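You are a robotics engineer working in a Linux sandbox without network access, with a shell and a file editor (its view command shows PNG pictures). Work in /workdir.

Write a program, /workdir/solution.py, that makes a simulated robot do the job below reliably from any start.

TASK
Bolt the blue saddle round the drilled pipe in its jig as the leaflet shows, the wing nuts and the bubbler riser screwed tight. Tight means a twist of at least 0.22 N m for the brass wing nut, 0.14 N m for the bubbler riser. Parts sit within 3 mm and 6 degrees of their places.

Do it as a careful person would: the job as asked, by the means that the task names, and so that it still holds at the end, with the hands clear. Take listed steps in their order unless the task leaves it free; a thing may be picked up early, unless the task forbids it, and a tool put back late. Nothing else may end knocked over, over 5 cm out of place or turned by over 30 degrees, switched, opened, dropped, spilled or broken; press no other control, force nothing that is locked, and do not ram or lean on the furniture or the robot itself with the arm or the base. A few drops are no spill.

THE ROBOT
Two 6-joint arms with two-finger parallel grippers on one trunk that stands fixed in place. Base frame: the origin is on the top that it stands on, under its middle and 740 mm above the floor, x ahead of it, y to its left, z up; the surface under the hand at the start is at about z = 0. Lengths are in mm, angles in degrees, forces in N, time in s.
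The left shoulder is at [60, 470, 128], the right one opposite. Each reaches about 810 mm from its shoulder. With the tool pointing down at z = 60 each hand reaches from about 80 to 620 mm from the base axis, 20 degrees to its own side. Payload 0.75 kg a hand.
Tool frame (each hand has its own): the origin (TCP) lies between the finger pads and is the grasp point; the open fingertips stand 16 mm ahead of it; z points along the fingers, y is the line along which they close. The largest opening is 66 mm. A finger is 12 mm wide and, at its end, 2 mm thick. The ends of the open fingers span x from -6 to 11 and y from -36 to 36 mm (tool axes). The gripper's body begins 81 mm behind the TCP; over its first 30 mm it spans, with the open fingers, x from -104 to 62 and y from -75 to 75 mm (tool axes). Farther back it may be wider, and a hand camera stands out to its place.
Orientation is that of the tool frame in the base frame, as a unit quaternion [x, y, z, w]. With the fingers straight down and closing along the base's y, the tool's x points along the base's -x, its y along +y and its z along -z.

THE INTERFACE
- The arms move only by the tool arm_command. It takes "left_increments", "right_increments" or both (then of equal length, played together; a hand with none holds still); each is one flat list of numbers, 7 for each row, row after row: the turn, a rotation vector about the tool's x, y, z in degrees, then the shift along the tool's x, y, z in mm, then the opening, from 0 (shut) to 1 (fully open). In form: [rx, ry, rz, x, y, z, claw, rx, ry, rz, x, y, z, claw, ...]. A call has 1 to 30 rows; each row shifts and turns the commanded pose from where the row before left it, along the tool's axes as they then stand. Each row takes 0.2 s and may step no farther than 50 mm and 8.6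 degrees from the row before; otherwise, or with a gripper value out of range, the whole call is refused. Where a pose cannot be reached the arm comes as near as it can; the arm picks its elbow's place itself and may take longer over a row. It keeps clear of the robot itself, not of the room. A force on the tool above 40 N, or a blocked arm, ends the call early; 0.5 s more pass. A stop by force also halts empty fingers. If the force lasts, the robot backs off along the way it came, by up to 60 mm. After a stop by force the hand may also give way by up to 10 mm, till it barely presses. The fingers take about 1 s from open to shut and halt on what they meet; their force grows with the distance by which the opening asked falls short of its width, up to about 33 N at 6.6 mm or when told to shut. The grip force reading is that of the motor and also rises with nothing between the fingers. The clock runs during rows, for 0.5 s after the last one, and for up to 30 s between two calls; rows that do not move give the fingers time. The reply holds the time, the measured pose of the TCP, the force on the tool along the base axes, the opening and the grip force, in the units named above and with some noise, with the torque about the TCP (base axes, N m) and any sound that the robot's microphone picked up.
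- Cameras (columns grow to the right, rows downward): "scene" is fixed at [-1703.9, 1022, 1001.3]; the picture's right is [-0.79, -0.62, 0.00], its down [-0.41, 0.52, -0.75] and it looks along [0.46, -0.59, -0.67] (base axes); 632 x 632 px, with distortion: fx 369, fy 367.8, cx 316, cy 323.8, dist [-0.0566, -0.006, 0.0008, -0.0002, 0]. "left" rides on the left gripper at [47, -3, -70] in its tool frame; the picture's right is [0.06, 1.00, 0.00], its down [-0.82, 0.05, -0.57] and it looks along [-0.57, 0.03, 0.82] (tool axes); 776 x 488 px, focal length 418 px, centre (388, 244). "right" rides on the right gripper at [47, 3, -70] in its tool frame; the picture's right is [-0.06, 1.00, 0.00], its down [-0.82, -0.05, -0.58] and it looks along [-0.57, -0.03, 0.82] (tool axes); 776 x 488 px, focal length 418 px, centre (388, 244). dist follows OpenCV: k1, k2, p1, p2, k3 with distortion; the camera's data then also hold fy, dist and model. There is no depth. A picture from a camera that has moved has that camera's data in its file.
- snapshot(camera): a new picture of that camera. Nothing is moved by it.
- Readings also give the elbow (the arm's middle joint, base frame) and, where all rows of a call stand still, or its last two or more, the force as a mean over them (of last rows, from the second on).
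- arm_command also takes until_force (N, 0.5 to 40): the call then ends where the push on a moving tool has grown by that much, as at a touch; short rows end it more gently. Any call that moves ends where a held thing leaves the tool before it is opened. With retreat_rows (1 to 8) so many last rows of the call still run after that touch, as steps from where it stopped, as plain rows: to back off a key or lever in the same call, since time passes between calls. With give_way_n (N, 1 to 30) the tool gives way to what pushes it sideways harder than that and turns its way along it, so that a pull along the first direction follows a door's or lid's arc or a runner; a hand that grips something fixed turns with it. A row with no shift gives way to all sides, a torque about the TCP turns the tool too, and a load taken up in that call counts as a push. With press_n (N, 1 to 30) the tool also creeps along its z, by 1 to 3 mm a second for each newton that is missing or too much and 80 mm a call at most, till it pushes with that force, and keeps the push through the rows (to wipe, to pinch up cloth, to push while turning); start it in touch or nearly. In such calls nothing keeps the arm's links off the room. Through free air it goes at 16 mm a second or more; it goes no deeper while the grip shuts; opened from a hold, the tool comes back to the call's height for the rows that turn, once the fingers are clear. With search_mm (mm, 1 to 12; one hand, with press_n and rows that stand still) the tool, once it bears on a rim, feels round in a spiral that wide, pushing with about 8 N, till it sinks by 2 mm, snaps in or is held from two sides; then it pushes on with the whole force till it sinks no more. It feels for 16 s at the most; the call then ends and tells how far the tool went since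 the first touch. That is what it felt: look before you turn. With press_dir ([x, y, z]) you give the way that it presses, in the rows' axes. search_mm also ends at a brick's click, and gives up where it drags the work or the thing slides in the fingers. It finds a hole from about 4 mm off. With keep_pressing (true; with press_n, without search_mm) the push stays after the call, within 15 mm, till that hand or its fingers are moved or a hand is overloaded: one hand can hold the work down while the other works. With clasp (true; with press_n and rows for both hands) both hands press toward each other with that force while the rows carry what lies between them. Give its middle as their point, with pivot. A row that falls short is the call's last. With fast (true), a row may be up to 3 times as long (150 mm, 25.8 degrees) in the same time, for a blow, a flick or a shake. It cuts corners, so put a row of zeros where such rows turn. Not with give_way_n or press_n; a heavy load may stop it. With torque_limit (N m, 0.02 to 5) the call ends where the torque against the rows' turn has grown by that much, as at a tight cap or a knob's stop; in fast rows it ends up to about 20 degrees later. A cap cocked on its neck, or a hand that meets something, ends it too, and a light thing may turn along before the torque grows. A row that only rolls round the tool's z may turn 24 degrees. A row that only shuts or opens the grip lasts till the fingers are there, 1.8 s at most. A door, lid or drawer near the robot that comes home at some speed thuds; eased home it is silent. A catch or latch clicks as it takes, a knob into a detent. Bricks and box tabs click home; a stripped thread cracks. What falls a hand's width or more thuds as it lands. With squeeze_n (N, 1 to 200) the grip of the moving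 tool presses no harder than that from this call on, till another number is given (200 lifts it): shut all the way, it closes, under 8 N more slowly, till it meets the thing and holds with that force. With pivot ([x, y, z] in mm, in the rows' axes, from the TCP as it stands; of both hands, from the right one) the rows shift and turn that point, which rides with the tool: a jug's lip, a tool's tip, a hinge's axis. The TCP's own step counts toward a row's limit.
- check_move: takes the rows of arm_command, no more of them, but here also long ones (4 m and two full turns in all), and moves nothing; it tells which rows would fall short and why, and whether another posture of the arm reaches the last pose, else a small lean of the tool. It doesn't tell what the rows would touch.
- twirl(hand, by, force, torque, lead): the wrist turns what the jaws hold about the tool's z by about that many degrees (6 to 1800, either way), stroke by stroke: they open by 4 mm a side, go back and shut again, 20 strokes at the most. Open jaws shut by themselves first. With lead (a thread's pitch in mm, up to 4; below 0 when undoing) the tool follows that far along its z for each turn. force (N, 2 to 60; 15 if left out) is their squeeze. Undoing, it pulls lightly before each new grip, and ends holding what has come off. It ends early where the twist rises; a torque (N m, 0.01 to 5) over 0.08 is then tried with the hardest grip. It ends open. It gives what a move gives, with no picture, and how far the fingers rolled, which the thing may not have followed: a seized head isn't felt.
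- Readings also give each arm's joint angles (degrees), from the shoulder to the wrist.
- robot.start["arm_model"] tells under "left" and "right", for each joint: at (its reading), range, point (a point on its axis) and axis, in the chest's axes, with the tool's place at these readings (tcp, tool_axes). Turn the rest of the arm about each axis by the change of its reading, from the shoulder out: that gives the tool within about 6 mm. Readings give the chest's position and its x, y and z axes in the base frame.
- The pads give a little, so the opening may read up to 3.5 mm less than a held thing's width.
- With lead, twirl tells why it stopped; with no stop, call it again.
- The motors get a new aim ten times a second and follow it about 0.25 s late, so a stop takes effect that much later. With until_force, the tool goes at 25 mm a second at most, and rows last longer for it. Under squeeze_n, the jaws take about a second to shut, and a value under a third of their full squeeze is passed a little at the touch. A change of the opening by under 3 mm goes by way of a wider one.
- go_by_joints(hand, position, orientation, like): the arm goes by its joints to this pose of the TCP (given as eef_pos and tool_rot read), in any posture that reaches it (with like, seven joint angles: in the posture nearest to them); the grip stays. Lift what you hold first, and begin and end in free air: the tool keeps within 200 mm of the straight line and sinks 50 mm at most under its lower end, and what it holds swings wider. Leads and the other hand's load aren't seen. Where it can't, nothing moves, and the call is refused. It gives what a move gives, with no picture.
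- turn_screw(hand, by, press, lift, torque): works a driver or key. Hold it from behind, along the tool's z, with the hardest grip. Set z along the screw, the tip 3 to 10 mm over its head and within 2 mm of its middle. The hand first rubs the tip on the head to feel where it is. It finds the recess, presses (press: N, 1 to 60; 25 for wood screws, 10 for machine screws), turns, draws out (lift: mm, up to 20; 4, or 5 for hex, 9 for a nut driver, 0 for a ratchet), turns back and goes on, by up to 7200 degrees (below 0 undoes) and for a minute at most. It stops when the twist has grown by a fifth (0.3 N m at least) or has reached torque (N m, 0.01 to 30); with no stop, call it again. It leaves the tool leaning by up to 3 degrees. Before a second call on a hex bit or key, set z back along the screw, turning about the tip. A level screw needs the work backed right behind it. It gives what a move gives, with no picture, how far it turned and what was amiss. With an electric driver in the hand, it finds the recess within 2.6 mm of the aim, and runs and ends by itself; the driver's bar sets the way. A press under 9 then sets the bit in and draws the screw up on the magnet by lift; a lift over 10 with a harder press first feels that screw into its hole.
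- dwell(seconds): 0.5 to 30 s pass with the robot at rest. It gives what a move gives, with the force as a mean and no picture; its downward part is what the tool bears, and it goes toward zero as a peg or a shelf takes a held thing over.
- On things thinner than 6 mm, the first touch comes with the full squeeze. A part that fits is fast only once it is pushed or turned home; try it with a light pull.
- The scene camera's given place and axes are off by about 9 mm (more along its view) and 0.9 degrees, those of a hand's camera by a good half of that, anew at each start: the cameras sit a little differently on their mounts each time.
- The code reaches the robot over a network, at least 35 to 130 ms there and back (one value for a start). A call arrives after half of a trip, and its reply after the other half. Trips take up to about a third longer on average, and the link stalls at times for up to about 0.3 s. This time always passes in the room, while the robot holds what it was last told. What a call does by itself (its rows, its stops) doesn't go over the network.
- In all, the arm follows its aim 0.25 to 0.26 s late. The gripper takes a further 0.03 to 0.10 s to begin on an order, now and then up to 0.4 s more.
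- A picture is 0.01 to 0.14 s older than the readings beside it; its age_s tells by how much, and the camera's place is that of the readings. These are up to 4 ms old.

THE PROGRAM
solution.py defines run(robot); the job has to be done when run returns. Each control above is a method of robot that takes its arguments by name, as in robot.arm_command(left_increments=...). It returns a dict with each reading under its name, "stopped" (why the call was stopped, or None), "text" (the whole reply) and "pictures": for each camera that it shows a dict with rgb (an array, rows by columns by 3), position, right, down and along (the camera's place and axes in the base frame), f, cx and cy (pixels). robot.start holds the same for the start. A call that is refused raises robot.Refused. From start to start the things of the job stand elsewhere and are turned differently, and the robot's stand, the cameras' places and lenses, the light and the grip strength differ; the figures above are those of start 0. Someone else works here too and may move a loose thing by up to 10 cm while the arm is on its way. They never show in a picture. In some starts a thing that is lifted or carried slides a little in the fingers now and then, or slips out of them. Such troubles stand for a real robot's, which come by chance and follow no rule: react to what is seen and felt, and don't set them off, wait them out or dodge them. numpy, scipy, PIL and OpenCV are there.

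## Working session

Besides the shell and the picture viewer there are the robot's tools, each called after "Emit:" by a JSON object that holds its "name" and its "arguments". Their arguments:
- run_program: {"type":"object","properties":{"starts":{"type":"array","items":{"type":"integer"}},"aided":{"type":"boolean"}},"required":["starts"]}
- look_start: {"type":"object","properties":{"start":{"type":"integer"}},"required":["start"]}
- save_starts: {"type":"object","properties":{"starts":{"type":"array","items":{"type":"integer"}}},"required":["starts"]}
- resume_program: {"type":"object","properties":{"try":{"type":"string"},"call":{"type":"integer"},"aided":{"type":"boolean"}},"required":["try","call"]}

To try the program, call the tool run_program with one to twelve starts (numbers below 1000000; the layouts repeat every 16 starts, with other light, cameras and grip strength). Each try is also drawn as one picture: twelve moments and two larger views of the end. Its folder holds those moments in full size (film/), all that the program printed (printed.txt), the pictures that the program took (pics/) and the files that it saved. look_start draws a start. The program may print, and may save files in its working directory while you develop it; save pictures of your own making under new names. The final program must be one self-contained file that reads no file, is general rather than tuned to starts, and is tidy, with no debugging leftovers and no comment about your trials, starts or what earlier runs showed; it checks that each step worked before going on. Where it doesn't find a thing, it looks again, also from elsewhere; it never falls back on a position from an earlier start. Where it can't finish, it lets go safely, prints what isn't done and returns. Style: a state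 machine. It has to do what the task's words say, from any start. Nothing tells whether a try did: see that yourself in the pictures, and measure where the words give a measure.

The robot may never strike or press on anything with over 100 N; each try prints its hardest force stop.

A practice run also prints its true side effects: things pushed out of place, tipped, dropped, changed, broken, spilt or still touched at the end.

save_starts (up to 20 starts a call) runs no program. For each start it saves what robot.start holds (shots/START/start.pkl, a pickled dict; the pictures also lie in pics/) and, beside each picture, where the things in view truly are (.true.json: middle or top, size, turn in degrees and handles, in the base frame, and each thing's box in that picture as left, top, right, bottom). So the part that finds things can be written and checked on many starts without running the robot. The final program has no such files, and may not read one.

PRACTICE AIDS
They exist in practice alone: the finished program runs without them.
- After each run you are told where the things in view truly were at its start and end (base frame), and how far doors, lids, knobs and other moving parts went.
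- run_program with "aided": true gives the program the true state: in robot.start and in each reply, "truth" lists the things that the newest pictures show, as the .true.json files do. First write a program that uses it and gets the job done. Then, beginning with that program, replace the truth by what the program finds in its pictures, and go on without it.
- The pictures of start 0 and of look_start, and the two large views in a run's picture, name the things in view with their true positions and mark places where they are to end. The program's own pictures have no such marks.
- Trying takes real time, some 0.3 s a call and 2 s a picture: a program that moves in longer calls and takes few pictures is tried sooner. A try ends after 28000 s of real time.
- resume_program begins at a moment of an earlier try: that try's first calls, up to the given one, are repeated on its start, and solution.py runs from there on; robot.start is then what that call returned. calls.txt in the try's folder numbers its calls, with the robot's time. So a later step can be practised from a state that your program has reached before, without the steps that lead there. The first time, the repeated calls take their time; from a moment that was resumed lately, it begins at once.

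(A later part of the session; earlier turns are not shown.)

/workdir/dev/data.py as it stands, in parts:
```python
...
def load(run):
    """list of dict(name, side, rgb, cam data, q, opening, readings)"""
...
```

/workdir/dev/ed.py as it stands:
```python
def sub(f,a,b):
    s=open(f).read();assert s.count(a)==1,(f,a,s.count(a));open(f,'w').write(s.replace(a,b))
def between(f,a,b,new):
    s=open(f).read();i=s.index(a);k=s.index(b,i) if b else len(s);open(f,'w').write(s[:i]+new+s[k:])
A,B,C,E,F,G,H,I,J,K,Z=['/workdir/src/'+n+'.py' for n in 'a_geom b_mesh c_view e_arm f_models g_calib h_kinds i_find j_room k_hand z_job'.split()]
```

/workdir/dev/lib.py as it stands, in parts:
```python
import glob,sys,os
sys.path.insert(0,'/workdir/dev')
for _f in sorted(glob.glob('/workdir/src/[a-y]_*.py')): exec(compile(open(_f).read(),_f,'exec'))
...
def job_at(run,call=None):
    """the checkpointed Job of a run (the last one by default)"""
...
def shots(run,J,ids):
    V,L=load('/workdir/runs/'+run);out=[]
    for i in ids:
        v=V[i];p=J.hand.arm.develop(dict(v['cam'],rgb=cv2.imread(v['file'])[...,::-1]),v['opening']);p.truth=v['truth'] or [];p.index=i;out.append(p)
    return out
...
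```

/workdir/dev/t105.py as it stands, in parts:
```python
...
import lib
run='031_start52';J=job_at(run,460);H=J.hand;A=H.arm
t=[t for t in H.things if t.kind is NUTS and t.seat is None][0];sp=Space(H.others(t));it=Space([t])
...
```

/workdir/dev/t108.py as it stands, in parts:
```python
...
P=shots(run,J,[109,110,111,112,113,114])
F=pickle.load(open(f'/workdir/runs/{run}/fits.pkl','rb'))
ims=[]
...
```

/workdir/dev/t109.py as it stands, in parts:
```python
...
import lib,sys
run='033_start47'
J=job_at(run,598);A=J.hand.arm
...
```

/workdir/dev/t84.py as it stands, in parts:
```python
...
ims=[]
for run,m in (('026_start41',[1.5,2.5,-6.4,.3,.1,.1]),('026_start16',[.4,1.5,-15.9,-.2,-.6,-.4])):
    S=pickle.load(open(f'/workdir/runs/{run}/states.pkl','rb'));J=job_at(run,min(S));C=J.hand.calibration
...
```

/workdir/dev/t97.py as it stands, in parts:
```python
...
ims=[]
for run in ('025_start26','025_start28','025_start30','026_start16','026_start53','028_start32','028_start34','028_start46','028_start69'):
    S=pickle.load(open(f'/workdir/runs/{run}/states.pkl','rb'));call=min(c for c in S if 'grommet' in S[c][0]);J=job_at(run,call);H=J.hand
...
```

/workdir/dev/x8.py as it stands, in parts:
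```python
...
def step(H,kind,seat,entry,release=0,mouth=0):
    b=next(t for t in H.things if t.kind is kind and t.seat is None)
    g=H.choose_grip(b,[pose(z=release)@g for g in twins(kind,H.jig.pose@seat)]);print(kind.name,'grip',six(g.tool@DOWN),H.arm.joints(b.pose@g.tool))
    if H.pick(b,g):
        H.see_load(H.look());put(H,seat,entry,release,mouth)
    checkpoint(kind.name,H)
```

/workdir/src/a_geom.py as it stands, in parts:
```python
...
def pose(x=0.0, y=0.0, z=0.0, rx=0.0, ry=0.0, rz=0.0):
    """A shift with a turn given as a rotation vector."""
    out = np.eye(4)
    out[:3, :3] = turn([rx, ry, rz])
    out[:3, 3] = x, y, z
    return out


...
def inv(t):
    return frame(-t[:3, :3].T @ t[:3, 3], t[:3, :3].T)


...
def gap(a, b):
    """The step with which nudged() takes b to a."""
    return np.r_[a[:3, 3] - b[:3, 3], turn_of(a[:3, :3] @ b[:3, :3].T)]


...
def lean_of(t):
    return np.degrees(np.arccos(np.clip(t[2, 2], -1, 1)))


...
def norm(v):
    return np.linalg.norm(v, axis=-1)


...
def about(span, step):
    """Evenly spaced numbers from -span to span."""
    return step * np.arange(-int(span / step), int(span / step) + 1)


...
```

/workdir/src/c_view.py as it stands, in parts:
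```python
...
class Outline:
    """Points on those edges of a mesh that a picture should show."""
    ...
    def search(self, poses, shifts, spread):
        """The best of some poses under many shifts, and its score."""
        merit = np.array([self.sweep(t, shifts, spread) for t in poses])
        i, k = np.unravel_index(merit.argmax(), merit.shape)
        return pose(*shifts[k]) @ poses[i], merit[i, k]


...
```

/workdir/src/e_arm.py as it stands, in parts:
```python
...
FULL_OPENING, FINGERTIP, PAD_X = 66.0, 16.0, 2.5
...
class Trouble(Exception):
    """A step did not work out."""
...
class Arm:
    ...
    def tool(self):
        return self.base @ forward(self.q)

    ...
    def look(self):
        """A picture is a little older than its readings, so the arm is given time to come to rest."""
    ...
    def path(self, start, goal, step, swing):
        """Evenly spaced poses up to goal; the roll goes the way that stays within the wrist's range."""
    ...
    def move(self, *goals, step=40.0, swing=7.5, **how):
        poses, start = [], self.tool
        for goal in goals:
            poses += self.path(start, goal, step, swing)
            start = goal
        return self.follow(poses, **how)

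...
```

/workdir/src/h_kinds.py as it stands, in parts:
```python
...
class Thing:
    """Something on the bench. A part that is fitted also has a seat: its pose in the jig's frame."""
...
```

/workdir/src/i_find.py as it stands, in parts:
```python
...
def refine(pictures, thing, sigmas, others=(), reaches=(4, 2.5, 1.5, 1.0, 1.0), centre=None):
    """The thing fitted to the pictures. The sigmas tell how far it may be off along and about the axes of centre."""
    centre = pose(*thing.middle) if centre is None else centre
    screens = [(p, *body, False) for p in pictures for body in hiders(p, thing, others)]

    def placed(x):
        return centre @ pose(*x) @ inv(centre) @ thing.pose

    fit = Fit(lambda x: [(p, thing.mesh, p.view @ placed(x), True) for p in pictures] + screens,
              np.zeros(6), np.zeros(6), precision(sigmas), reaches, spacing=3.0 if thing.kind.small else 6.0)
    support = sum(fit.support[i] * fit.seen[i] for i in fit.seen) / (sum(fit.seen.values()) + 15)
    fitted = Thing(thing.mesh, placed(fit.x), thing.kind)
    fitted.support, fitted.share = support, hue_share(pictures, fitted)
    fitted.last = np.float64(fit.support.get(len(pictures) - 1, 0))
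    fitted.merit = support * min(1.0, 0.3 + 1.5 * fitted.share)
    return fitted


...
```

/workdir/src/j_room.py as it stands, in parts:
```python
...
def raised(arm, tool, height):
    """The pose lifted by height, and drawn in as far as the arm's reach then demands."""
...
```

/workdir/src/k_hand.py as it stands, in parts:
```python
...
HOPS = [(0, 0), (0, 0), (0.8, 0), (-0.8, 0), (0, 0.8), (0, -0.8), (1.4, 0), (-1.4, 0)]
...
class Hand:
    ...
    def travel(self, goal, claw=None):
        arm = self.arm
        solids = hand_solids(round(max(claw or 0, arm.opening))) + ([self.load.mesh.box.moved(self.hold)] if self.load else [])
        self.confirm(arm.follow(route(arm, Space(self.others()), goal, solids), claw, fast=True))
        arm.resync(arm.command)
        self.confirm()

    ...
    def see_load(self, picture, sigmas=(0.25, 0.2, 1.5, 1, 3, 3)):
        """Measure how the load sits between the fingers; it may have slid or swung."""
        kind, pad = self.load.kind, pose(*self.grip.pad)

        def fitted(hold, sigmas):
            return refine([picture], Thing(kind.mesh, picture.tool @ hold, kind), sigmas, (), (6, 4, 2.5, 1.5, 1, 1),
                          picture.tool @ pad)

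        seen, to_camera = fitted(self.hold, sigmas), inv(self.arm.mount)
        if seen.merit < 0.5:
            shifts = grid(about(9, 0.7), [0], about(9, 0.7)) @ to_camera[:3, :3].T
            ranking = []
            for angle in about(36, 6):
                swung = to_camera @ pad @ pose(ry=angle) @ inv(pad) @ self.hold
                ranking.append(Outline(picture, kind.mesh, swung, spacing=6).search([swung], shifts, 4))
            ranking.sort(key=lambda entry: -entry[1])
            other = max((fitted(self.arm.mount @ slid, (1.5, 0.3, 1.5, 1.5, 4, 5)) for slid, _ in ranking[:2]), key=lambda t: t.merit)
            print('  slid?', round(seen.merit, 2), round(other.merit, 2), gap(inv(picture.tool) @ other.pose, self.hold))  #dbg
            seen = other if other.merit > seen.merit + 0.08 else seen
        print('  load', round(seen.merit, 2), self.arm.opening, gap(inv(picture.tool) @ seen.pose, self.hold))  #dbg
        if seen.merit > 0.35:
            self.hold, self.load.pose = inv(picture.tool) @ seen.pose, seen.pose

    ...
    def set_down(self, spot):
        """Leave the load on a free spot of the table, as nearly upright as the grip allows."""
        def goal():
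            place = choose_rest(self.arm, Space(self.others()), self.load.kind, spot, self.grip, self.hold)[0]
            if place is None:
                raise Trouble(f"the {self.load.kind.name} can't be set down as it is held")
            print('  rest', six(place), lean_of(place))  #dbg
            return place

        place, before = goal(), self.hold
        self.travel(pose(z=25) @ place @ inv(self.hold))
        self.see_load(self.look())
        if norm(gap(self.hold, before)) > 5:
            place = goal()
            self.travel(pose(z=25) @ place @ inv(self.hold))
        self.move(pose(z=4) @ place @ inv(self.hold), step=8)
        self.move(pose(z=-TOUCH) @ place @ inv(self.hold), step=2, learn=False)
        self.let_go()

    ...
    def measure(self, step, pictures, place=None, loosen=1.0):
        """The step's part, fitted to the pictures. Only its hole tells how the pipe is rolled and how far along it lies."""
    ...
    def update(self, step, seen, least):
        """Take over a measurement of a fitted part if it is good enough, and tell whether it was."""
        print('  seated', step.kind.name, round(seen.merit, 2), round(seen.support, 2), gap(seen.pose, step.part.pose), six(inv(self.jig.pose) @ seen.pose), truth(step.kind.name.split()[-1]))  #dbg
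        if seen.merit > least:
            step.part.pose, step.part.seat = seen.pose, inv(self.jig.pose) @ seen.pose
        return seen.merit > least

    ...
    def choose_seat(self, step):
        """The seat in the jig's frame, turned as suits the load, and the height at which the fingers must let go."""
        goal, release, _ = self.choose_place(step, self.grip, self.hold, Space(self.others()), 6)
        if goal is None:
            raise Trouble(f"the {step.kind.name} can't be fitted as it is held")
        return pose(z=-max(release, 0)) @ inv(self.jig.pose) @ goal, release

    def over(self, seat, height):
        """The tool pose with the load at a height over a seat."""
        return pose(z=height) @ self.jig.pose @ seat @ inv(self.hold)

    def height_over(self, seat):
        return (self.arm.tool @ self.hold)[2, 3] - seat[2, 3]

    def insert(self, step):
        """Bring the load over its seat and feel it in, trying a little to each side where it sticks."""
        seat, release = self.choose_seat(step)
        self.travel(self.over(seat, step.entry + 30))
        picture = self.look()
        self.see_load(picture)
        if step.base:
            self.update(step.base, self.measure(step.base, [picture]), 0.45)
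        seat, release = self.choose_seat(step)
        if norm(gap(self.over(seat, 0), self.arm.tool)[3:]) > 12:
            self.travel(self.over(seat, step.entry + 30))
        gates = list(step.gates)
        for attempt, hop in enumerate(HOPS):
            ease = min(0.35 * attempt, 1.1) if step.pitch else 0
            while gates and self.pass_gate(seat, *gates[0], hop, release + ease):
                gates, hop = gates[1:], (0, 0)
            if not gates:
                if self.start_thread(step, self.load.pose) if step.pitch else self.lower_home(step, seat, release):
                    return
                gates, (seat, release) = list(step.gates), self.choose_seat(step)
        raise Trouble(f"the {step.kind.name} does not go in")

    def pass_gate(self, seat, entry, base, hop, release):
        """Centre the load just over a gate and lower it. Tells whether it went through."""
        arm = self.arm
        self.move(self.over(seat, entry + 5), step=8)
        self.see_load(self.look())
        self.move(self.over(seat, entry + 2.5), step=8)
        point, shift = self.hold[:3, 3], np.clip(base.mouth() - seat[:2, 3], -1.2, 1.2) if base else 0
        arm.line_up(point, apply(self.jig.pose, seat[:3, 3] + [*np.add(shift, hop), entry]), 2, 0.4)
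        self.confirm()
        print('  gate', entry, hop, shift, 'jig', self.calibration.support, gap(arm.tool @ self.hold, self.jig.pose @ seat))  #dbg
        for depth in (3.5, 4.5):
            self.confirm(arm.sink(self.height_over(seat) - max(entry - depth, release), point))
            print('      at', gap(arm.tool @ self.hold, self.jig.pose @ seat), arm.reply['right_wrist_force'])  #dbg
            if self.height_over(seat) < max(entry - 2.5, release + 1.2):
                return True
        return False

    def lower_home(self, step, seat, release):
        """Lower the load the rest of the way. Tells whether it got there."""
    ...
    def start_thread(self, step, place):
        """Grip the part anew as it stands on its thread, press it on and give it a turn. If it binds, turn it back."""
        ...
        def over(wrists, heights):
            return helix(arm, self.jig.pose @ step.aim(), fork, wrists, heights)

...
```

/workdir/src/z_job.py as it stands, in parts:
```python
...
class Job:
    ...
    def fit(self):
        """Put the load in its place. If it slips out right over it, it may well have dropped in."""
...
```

```bash
cd /workdir/dev; cat > /tmp/e2.py <<'E'
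import sys;sys.path.insert(0,'/workdir/dev')
from ed import *
sub(I,'''    fitted.merit = support * min(1.0, 0.3 + 1.5 * fitted.share)
''','''    fitted.merit = support * min(1.0, 0.3 + 1.5 * fitted.share)
    fitted.evidence = (fitted.merit - 0.2) * sum(fit.seen.values())
''')
sub(I,'''    """The thing fitted to the pictures. The sigmas tell how far it may be off along and about the axes of centre."""''',
'''    """The thing fitted to the pictures. The sigmas tell how far it may be off along and about the axes of centre.
    Its merit tells how well its outline fits, and its evidence also how much of that outline is in view."""''')
between(K,'''            ranking = []
''','''        print('  load',''','''            ranking = []
            for angle in about(42, 6):
                swung = to_camera @ pad @ pose(ry=angle) @ inv(pad) @ self.hold
                outline = Outline(picture, kind.mesh, swung, spacing=6)
                slid, clarity = outline.search([swung], shifts, 4)
                ranking.append(((clarity - 0.2) * outline.weights.sum(), self.arm.mount @ slid))
            ranking.sort(key=lambda entry: -entry[0])
            other = max((fitted(hold, (1.5, 0.3, 1.5, 1.5, 4, 5)) for _, hold in ranking[:3]), key=lambda t: t.evidence)
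            print('  slid?', round(seen.merit, 2), round(other.merit, 2), round(seen.evidence), round(other.evidence), gap(inv(picture.tool) @ other.pose, self.hold))  #dbg
            seen = other if other.merit > seen.merit + 0.08 and other.evidence > seen.evidence + 15 else seen
''')
between(K,'''    def insert(self, step):''','''    def pass_gate(''','''    def approach(self, step):
        """Bring the load well over its seat, and see there how it is held and what it goes on. Returns as choose_seat."""
        self.travel(self.over(self.choose_seat(step)[0], step.entry + 30))
        picture = self.look()
        self.see_load(picture)
        if step.base:
            self.update(step.base, self.measure(step.base, [picture]), 0.45)
        seat, release = self.choose_seat(step)
        if norm(gap(self.over(seat, 0), self.arm.tool)[3:]) > 12:
            self.travel(self.over(seat, step.entry + 30))
        return seat, release

    def insert(self, step):
        """Feel the load in, trying a little to each side where it sticks. If it swings in the fingers, begin anew."""
        gates, (seat, release) = step.gates, self.approach(step)
        for attempt, hop in enumerate(HOPS):
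            ease = min(0.35 * attempt, 1.1) if step.pitch else 0
            while gates and self.pass_gate(seat, *gates[0], hop, release + ease):
                gates, hop = gates[1:], (0, 0)
            if not gates and (self.start_thread(step, self.load.pose) if step.pitch else self.lower_home(step, seat, release)):
                return
            if lean_of(self.load.pose) > 25:
                break
            if lean_of(self.load.pose) > 10 or not gates:
                self.move(raised(self.arm, self.arm.tool, step.entry + 10 - self.height_over(seat)), step=8)
                gates, (seat, release) = step.gates, self.approach(step)
        raise Trouble(f"the {step.kind.name} does not go in")

''')
sub(K,'''        self.see_load(self.look())
        self.move(self.over(seat, entry + 2.5), step=8)
''','''        self.see_load(self.look())
        if lean_of(self.load.pose) > 10:
            return False
        self.move(self.over(seat, entry + 2.5), step=8)
''')
E
python3 /tmp/e2.py; cat > t116.py <<'E'
from lib import *
import lib,sys,glob
K={k.name:k for k in globals().values() if isinstance(k,Kind)}
cases={'025_start26':[59],'025_start28':[32],'026_start16':[29,58],'026_start41':[22,23,29,30,32],'028_start34':[68,125,126],'030_start35':[105],'030_start39':[70,89],'031_start48':[60,25],'031_start52':[67,150],'031_start56':[37,87],'033_start47':[86,87,88],'033_start51':[75,113],'033_start55':[63,85],'033_start68':[25,32,34,35,36,37,84,99,100],'030_start49':[87,88,93,94,95]}
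import io,contextlib
for run,ids in cases.items():
    F=pickle.load(open(f'/workdir/runs/{run}/fits.pkl','rb'));J=job_at(run);H=J.hand
    for i in ids:
        a=next(a for a,b,c in zip(F,F[1:],F[2:]) if a[0]==b[0]==c[0] and len(a[1])==1 and a[1][0][0]==b[1][0][0]==c[1][0][0]==i)
        p=shots(run,J,[i])[0];k=K[a[0]];H.hold=H.arm.mount@a[1][0][2];H.load=Thing(k.mesh,p.tool@H.hold,k)
        class G: pad=np.array([2.5,0,FINGERTIP-k.handles[0].depths[0]])
        H.grip=G;b=io.StringIO()
        with contextlib.redirect_stdout(b): H.see_load(p)
        m=H.load.middle;tr=[(o['tilt'],o['centre'][2]) for o in p.truth if o['name'].endswith(k.name.split()[-1]) and norm(np.array(o['centre'])-m)<30]
        print(run,i,k.name,round(lean_of(H.load.pose)),m[2].round(1),tr,re.sub(' +',' ',b.getvalue().split('\n')[0]))
E
python3 t116.py
```

```text
025_start26 59 saddle outlet 16 51.5 []  slid? 0.17 0.71 -61 842 [ -7.57 0.07 -4.77 -0.59 -15.98 0.79]
025_start28 32 bolt 5 49.9 []  slid? 0.49 0.52 92 103 [ 1.78 -0.08 -1.14 0.17 2.78 0.19]
026_start16 29 bolt 0 43.1 []  slid? 0.42 0.64 62 129 [ 2.6 -0.16 1.32 0.38 1.06 0.19]
026_start16 58 grommet 2 37.6 []  slid? 0.44 0.71 70 173 [ 2.85 0.1 0.23 -0.27 -0.41 0.86]
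026_start41 22 bolt 1 43.9 []  slid? 0.21 0.26 2 15 [ -2.02 -0.27 -2.95 0.38 -25.72 -1.04]
026_start41 23 bolt 12 79.8 []  slid? 0.27 0.39 13 42 [-2.52 0.13 5.17 -0.63 12.23 2.15]
026_start41 29 bolt 0 44.1 []  slid? 0.16 0.29 -11 20 [ -6.77 0.48 3.79 -0.85 -17.39 0.7 ]
026_start41 30 bolt 1 87.2 []  slid? 0.1 0.27 -19 20 [18.7 1.02 0.22 -2.59 25.29 1.31]
026_start41 32 bolt 1 50.7 []  slid? 0.26 0.26 13 19 [ -0.19 0.26 8.41 -1.1 -22.85 -1.47]
028_start34 68 grommet 6 97.1 []  slid? 0.48 0.6 112 176 [ -2.28 -0.23 -2.71 0.68 -16.46 1.99]
028_start34 125 saddle outlet 0 115.2 []  slid? 0.18 0.3 -52 187 [-10.23 -1.97 4.2 3.99 -16.35 0.71]
028_start34 126 saddle outlet 14 89.8 []  slid? 0.24 0.56 86 678 [ -8.55 -0.48 4.47 0.95 -14.2 -0.81]
030_start35 105 bolt 3 55.0 [(0, 51.0)]  slid? 0.39 0.52 20 37 [ 2.3 -0.18 -3.19 0.02 1.28 0.64]
030_start39 70 grommet 62 29.8 [(64, 31.0)]  slid? 0.28 0.78 24 170 [-4.98 2.14 2.52 2.4 1.26 -8.06]
030_start39 89 saddle outlet 28 116.9 [(28, 118.0)]  slid? 0.21 0.78 21 1021 [-14.79 -0.02 -6.94 0.19 -28.23 -0.1 ]
031_start48 60 saddle outlet 16 114.1 [(16, 115.0)]  slid? 0.19 0.7 -26 987 [ -7.72 -1.5 -2.12 4. -16.24 -3.35]
031_start48 25 bolt 3 50.2 [(2, 51.0)]  slid? 0.47 0.47 49 49 [ 0.6 0.19 0.61 -0.26 1.8 0.17]
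031_start52 67 grommet 105 37.4 [(108, 38.0)]  slid? 0.29 0.56 25 111 [-2.61 0.13 1.97 -0.04 7.45 -0.71]
031_start52 150 wing nut 41 24.7 [(34, 32.0)]  slid? 0.07 0.38 -52 56 [-15.43 1.49 6.81 -2.54 -41.34 -0.09]
031_start56 37 lower saddle half 4 87.4 [(4, 88.0)]  slid? 0.5 0.89 456 1085 [ 0.21 -0.11 3.4 0.43 4.49 -0.21]
031_start56 87 wing nut 0 102.1 [(1, 102.0)]  slid? 0.43 0.75 117 282 [ 0.56 0.04 4.34 -0.38 0.2 1.82]
033_start47 86 washer 26 63.2 [(59, 63.0)]  slid? 0.23 0.43 8 60 [ 0.48 -0.13 -2.12 -1.19 25.03 2.2 ]
033_start47 87 washer 0 70.3 [(90, 72.0)]  slid? 0.25 0.34 12 33 [-5.28 0.61 -5.64 1.79 40.32 -4.11]
033_start47 88 washer 4 74.7 [(85, 67.0)]  slid? 0.15 0.46 -11 53 [-9.05 1.39 7.92 -0.41 -2.36 -4.18]
033_start51 75 grommet 164 97.6 [(9, 97.0)]  slid? 0.42 0.53 73 105 [ 1.45 0.13 -3.44 -0.1 9.23 0.22]
033_start51 113 washer 6 92.3 [(1, 93.0)]  load 0.62 37.9 [-0.55 -0.04 2.28 -0.01 -6.42 0.21]
033_start55 63 saddle outlet 23 113.3 [(26, 116.0)]  slid? 0.23 0.46 47 439 [-14.85 0.26 -3.9 -0.81 -23.57 -0.7 ]
033_start55 85 wing nut 7 100.7 [(4, 102.0)]  slid? 0.41 0.7 114 262 [-1.91 -0.12 6.4 0.55 -6.76 0.28]
033_start68 25 bolt 2 50.3 [(2, 51.0)]  slid? 0.43 0.43 51 47 [-1.75 -0.02 2.93 -0.12 0.34 -0.35]
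033_start68 32 bolt 4 49.9 [(2, 51.0)]  slid? 0.37 0.44 42 60 [ 2.04 0.88 -2.95 -1.42 0.13 1.26]
033_start68 34 bolt 39 59.2 [(40, 60.0)]  slid? 0.31 0.68 14 144 [14.65 0.1 0.84 -0.73 39. -0.97]
033_start68 35 bolt 1 50.4 [(2, 51.0)]  slid? 0.35 0.42 47 70 [ 1.69 -0.1 -2.05 0.06 0.51 -0.37]
033_start68 36 bolt 5 65.3 [(9, 53.0)]  slid? 0.36 0.61 21 84 [ 8.46 0.29 -4.46 -0.14 5.77 0.73]
033_start68 37 bolt 5 47.6 [(55, 49.0)]  slid? 0.26 0.4 13 75 [ 5.76 0.09 5.22 -0.29 -6.28 0.19]
033_start68 84 bolt 103 31.3 [(102, 31.0)]  slid? 0.35 0.42 15 22 [-0.9 0.05 1.68 0.25 -0.8 -0.49]
033_start68 99 bolt 99 30.6 [(98, 35.0)]  slid? 0.48 0.49 48 51 [ 1.16 -0.39 -2.52 -0. -2.38 1.12]
033_start68 100 bolt 97 29.7 [(95, 33.0)]  slid? 0.35 0.4 22 36 [ 0.67 0.16 -1.52 -0.13 0.06 -0.41]
030_start49 87 washer 2 70.9 [(2, 72.0)]  slid? 0.44 0.48 62 73 [ -1.79 0.1 2.42 -0.08 -29.24 -0.4 ]
030_start49 88 washer 1 59.4 [(3, 60.0)]  slid? 0.35 0.37 41 47 [ 0.41 -0.02 -1.01 -0.18 -10.55 -0.44]
030_start49 93 washer 1 97.8 [(1, 98.0)]  slid? 0.35 0.34 39 38 [-0.61 -0.06 1.09 -0.09 -4.21 -0.92]
030_start49 94 washer 0 72.6 [(1, 73.0)]  slid? 0.35 0.32 39 34 [-1.59 -0.12 2.55 0.26 -5.69 1.18]
030_start49 95 washer 1 58.2 [(1, 59.0)]  slid? 0.34 0.37 40 47 [ -0.37 -0.18 0.34 0.05 -10.13 0.7 ]
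```

```bash
cd /workdir && ls && ls src && wc -l src/*
```

```text
dev
keep
pics
runs
shots
solution.py
src
start0
v
a_geom.py
b_mesh.py
c_view.py
d_kin.py
e_arm.py
f_models.py
g_calib.py
h_kinds.py
i_find.py
j_room.py
k_hand.py
z_job.py
   125 src/a_geom.py
   109 src/b_mesh.py
   206 src/c_view.py
    26 src/d_kin.py
   258 src/e_arm.py
    82 src/f_models.py
    92 src/g_calib.py
   242 src/h_kinds.py
   244 src/i_find.py
   142 src/j_room.py
   460 src/k_hand.py
   280 src/z_job.py
  2266 total
```

```bash
cd /workdir && cat src/z_job.py
```

```text
# ---------------------------------------------------------------- the job, as a state machine

SURVEY = [(50, 190, 330, -8, 0), (80, 210, 310, 0, 0), (78, 340, 310, 0, 0), (60, 440, 310, 15, 0), (38, 380, 310, 0, 0),
          (40, 380, 310, 0, 90), (10, 380, 310, 0, 90), (-20, 320, 310, 0, 90), (-30, 200, 310, 0, 90),
          (25, 200, 310, 0, 40), (0, 300, 310, 0, -40), (-5, 440, 310, 15, -160), (50, 380, 310, 0, -160)]
TOUR = [(200, -110, 0, 0), (220, -60, 15, -10), (280, 10, 25, 15), (230, 45, -15, 0), (170, 80, -5, -20),
        (220, 110, 15, 0), (200, 170, 0, 10)]
BENCH = (40, 570, -670, 200)
PATIENCE = 16
PATIENCE = 10  #dbg
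STOCK = {PIPES: 1, OUTLETS: 1, LOWERS: 1, RACKS: 1, RISERS: 1, GROMMETS: 1, NUTS: 2, BOLTS: 2, WASHERS: 2}


class Job:
    """Each state does its work and returns the next state."""

    def __init__(self, robot):
        self.robot, self.hand = robot, Hand(robot)
        self.steps = leaflet_steps()
        self.step = self.trouble = None
        self.setbacks, self.overview, self.last_seen, self.vain = 0, [], {}, []
        self.pipe_is_true = self.disturbed = False

    def run(self, state):
        while state:
            print('>>', state.__name__, self.step and self.step.kind.name, self.hand.arm.reply['time_s'])  #dbg
            try:
                state = state()
            except Trouble as trouble:
                print('TROUBLE', trouble)  #dbg
                self.trouble, self.setbacks = trouble, self.setbacks + 1
                if isinstance(trouble, Gone):
                    self.last_seen[trouble.thing.kind] = trouble.thing.middle
                    self.vain.append(trouble.thing.middle)
                state = self.recover if self.setbacks < PATIENCE else self.give_up

    def sweep(self):
        pictures = []
        for view in SURVEY:
            self.hand.move(radial(*view), claw=FULL_OPENING)
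            pictures.append(self.hand.arm.look())
        self.overview = pictures[:]
        return pictures

    def take_in(self, pictures, kind, fallen=False):
        """Add the things of a kind that are not known yet."""
        things = self.hand.things
        missing = STOCK.get(kind, 1) - sum(thing.kind is kind for thing in things)
        found = search(pictures, kind, things, BENCH, missing, fallen, 0.55) if missing else []
        missing and print('  found', kind.name, [(six(t.pose), round(t.merit, 2)) for t in found])  #dbg
        things += found

    def pursue(self, pictures, kind, area, least, trust):
        """Add one thing of a kind, however it lies. Others look like it from afar, so each is looked at from near by;
        what lies where the hand has reached in vain is trusted less."""
        def credit(thing):
            return thing.merit - 0.15 * sum(norm(thing.middle - point) < 20 for point in self.vain)

        hand, found = self.hand, []
        hints = search(pictures, kind, hand.things, area, 5, True, least)
        for hint in sorted(hints, key=lambda hint: -credit(hint) * (0.5 + hint.share)):
            print('  hint', kind.name, six(hint.pose), round(lean_of(hint.pose)), round(hint.merit, 2), round(hint.share, 2))  #dbg
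            near = hand.look_at(hint.middle, 160 + 1.5 * kind.size, 3)
            found += search(near, kind, hand.things, square(hint.middle, 10 + kind.size), 1, True, 0.5)
            print('  found', kind.name, [(six(t.pose), round(lean_of(t.pose)), round(t.merit, 2)) for t in found])  #dbg
            if found and credit(found[-1]) > 0.62:
                break
        found = sorted((thing for thing in found if credit(thing) > trust), key=credit)[-1:]
        hand.things += found
        return bool(found)

    # ---- states

    def park_left(self):
        """The left arm is not needed; it goes out of the way."""
        start, shoulder = self.robot.start, SHOULDER[:2] * [1, -1]
        at, axes = np.array(start["left_eef_pos"]), Rotation.from_quat(start["left_tool_rot"]).as_matrix()
        if at[1] < shoulder[1] - 70:
            rows = []
            for goal in (np.r_[shoulder + 380 * unit(at[:2] - shoulder), 290], np.r_[shoulder + [340, 0], 290]):
                count = int(norm(goal - at) / 45) + 1
                rows += [0, 0, 0, *((goal - at) @ axes / count).tolist(), 1] * count
                at = goal
            self.robot.arm_command(left_increments=rows)
        return self.survey

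    def survey(self):
        """Calibrate at the jig, and find what stands on the bench."""
        hand = self.hand
        arm, calibration = hand.arm, hand.calibration
        del hand.things[2:]
        arm.resync()
        hand.move(raised(arm, arm.tool, 310 - arm.tool[2, 3]), claw=FULL_OPENING)
        pictures = self.sweep()
        if not any(calibration.spot_jig(pictures[i], hand.jig.pose[:2, 3]) for i in (0, 9, 12, 1)):
            raise Trouble("the jig is not to be seen")
        for picture in pictures:
            arm.register(picture)
            calibration.see_jig(picture)
        hand.move_jig()
        for picture in pictures:
            arm.register(picture)
        hand.things += [hand.jig, spot_leaflet(pictures, (530, -200)), spot_leaflet(pictures, (400, -880))]
        for view in TOUR:
            tool = viewpoint(apply(hand.jig.pose, [0, 0, 30]), *view)
            if np.isfinite(awkwardness(arm, tool, tool) + Space(hand.things).crowding(tool, FULL_OPENING)):
                hand.travel(tool)
                pictures.append(hand.look())
        for picture in pictures:
            arm.register(picture)
        print(calibration.x, [(six(t.pose), t.merit) for t in hand.things[3:]])  #dbg
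        for kind in STOCK:
            self.take_in(pictures, kind)
        cradles = [Thing(CRADLE, pose(*t.pose[:2, 3], rz=yaw_of(t.pose)), CRADLES)
                   for t in hand.things if t.kind is PIPES and t.pose[2, 3] > 21]
        hand.things += cradles
        self.take_in(pictures, CRADLES)
        for kind in STOCK:
            self.take_in(pictures, kind, fallen=True)
        return self.choose

    def choose(self):
        """Go on with the first step that is not done. Both wing nuts are started before they are run down in turns."""
        step = next((step for step in self.steps if not step.part), None)
        slack = [other for other in self.steps if other.part and not other.done]
        if slack and not (step and step.kind is slack[0].kind):
            step = max(slack, key=lambda other: other.height)
        checkpoint('choose ' + (step.kind.name if step else ''), self)  #dbg
        self.step = step
        if not step:
            return self.finish
        if self.setbacks >= PATIENCE:
            return self.give_up
        if self.disturbed:
            return self.review
        if not self.pipe_is_true and (step.kind in (GROMMETS, OUTLETS) or step.part):
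            return self.true_pipe
        return self.tighten if step.part else self.fetch

    def find(self):
        """Look for the step's part: first round the place where it was last, then all over the bench."""
        hand, kind = self.hand, self.step.kind
        if kind in self.last_seen:
            point = self.last_seen.pop(kind) * [1, 1, 0] + 10 * UP
            if self.pursue(hand.look_at(point, 280, 3), kind, square(point, 135), 0.42, 0.48):
                return self.fetch
        hand.travel(radial(*SURVEY[0]), FULL_OPENING)
        if self.pursue(self.sweep(), kind, BENCH, 0.3, 0):
            return self.fetch
        raise Trouble(f"no {kind.name} is to be seen")

    def fetch(self):
        """Take up a part for the step; if no grip can bring it straight to its seat, take it to set it down anew."""
        hand, step = self.hand, self.step
        loose = [thing for thing in hand.things if thing.kind is step.kind and thing.seat is None]
        if not loose or step.kind in self.last_seen:
            return self.find
        thing = min(loose, key=lambda thing: norm(thing.middle - apply(hand.jig.pose, step.seat[:3, 3])))
        arm, space, grips = hand.arm, Space(hand.others(thing)), thing.grips()
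        grip = choose_grip(arm, space, thing, [grip for grip in grips if grip.straight or not step.pitch],
                           lambda grip: hand.choose_place(step, grip, grip.hold, space)[2], hand.tried)
        if grip:
            hand.pick(thing, grip)
            return self.fit
        spot = free_spot(self.overview, hand.others(thing))
        grip = choose_grip(arm, space, thing, grips + thing.pinches(),
                           lambda grip: choose_rest(arm, space, step.kind, spot, grip, grip.hold)[1], hand.tried)
        if not grip:
            raise hand.lose(thing, "can't be gripped where it lies")
        hand.pick(thing, grip)
        return self.set_down

    def set_down(self):
        """Leave the load on the table, where it is then found anew."""
        hand, part = self.hand, self.hand.load
        hand.set_down(free_spot(self.overview, hand.others()))
        hand.things.remove(part)
        self.last_seen[part.kind], self.setbacks = part.middle, self.setbacks + 1
        return self.choose

    def fit(self):
        """Put the load in its place. If it slips out right over it, it may well have dropped in."""
        hand, step, part = self.hand, self.step, self.hand.load
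        self.pipe_is_true &= step.kind is RISERS
        try:
            hand.insert(step)
        except Gone:
            if norm((inv(hand.jig.pose) @ part.pose)[:2, 3] - step.aim()[:2, 3]) > 6:
                raise
            hand.things.append(part)
        lift = pose(z=step.release if step.pitch else 0, rz=yaw_of(inv(hand.jig.pose) @ part.pose))
        step.part, part.seat = part, pose(*step.aim()[:3, 3]) @ lift
        hand.move_jig()
        hand.let_go()
        return self.check

    def check(self):
        """See that the part sits in its place, and how the parts sit on which later ones are centred."""
        hand, step, part = self.hand, self.step, self.step.part
        picture = hand.look()
        hand.inspect(step, picture)
        if not step.sits_well():
            step.part = part.seat = None
            raise Trouble(f"the {step.kind.name} sits badly")
        for base in {later.base for later in self.steps if later.base and later.base.part and not later.part} - {step}:
            hand.update(base, hand.measure(base, [picture]), 0.45)
        return self.choose

    def review(self):
        """Look again at the part that was laid in last, in case it has been disturbed."""
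        fitted, self.disturbed = [step for step in self.steps if step.part], False
        if not fitted or fitted[-1].twist:
            return self.choose
        self.step = fitted[-1]
        return self.check

    def true_pipe(self):
        """The pipe rolls easily; its hole must be on top before it is plugged, covered and clamped."""
        pipe = next(step for step in self.steps if step.kind is PIPES)
        self.pipe_is_true = not self.hand.true_pipe(pipe, covered=bool(self.step.part))
        if self.pipe_is_true:
            return self.choose
        for step in self.steps:
            if step.base is pipe and step.part:
                step.part.seat = step.aim()
        self.hand.move_jig()
        raise Trouble("the pipe does not lie true")

    def tighten(self):
        """Screw a part on. It is tight when, seen at its seat and turned once more, it bears its twist at once.
        Where one wing nut goes down, the other may come slack."""
        hand, step = self.hand, self.step
        step.passes += 1
        turned, firm = (hand.wind_nut if step.kind is NUTS else hand.wind_riser)(step)
        print('  wound', round(turned), firm, round(step.height, 1), truth('nut'), truth('half'), truth('pipe'), truth('riser'))  #dbg
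        step.turned += turned
        if turned > 60:
            for other in self.steps:
                other.tight &= other.kind is not step.kind
        elif firm and step.height > 0.6 * step.release > step.pitch * step.turned / 360:
            raise Trouble(f"the {step.kind.name} binds before it is home")
        else:
            step.tight = firm
        if not step.tight and step.passes > 9:
            raise Trouble(f"the {step.kind.name} does not get tight")
        return self.choose

    def recover(self):
        """Get the hand clear of things again after a trouble. A part that won't go in is set down and gripped anew."""
        hand, arm = self.hand, self.hand.arm
        self.disturbed |= bool(norm(arm.tool[:2, 3] - hand.jig.pose[:2, 3]) < 130)
        if not hand.load and arm.opening < FULL_OPENING - 3:
            arm.send([], min(arm.opening + 6, FULL_OPENING), hold=1)
        if arm.tool[2, 3] < 200:
            arm.move(raised(arm, arm.tool, 50), step=12)
        arm.resync()
        hand.confirm()
        return self.set_down if hand.load else self.choose if self.step else self.survey

    def give_up(self):
        """Let go safely and tell what is left."""
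        hand, arm = self.hand, self.hand.arm
        print("Not done:", ", ".join(step.kind.name for step in self.steps if not step.done), "-", self.trouble)
        try:
            if hand.load:
                hand.set_down(free_spot(self.overview, hand.others()))
        except Trouble as trouble:
            print("The part in the hand could not be set down with care:", trouble)
        arm.send([], min(arm.opening + 8, FULL_OPENING), hold=2)
        arm.move(raised(arm, arm.tool, 80), step=12)

    def finish(self):
        """Take the hand well away from the work."""
        self.hand.move(raised(self.hand.arm, self.hand.arm.tool, 80), claw=FULL_OPENING)
        print("Done: the saddle is bolted round the pipe; the wing nuts and the riser are tight.")


def run(robot):
    job = Job(robot)
    job.run(job.park_left)
```

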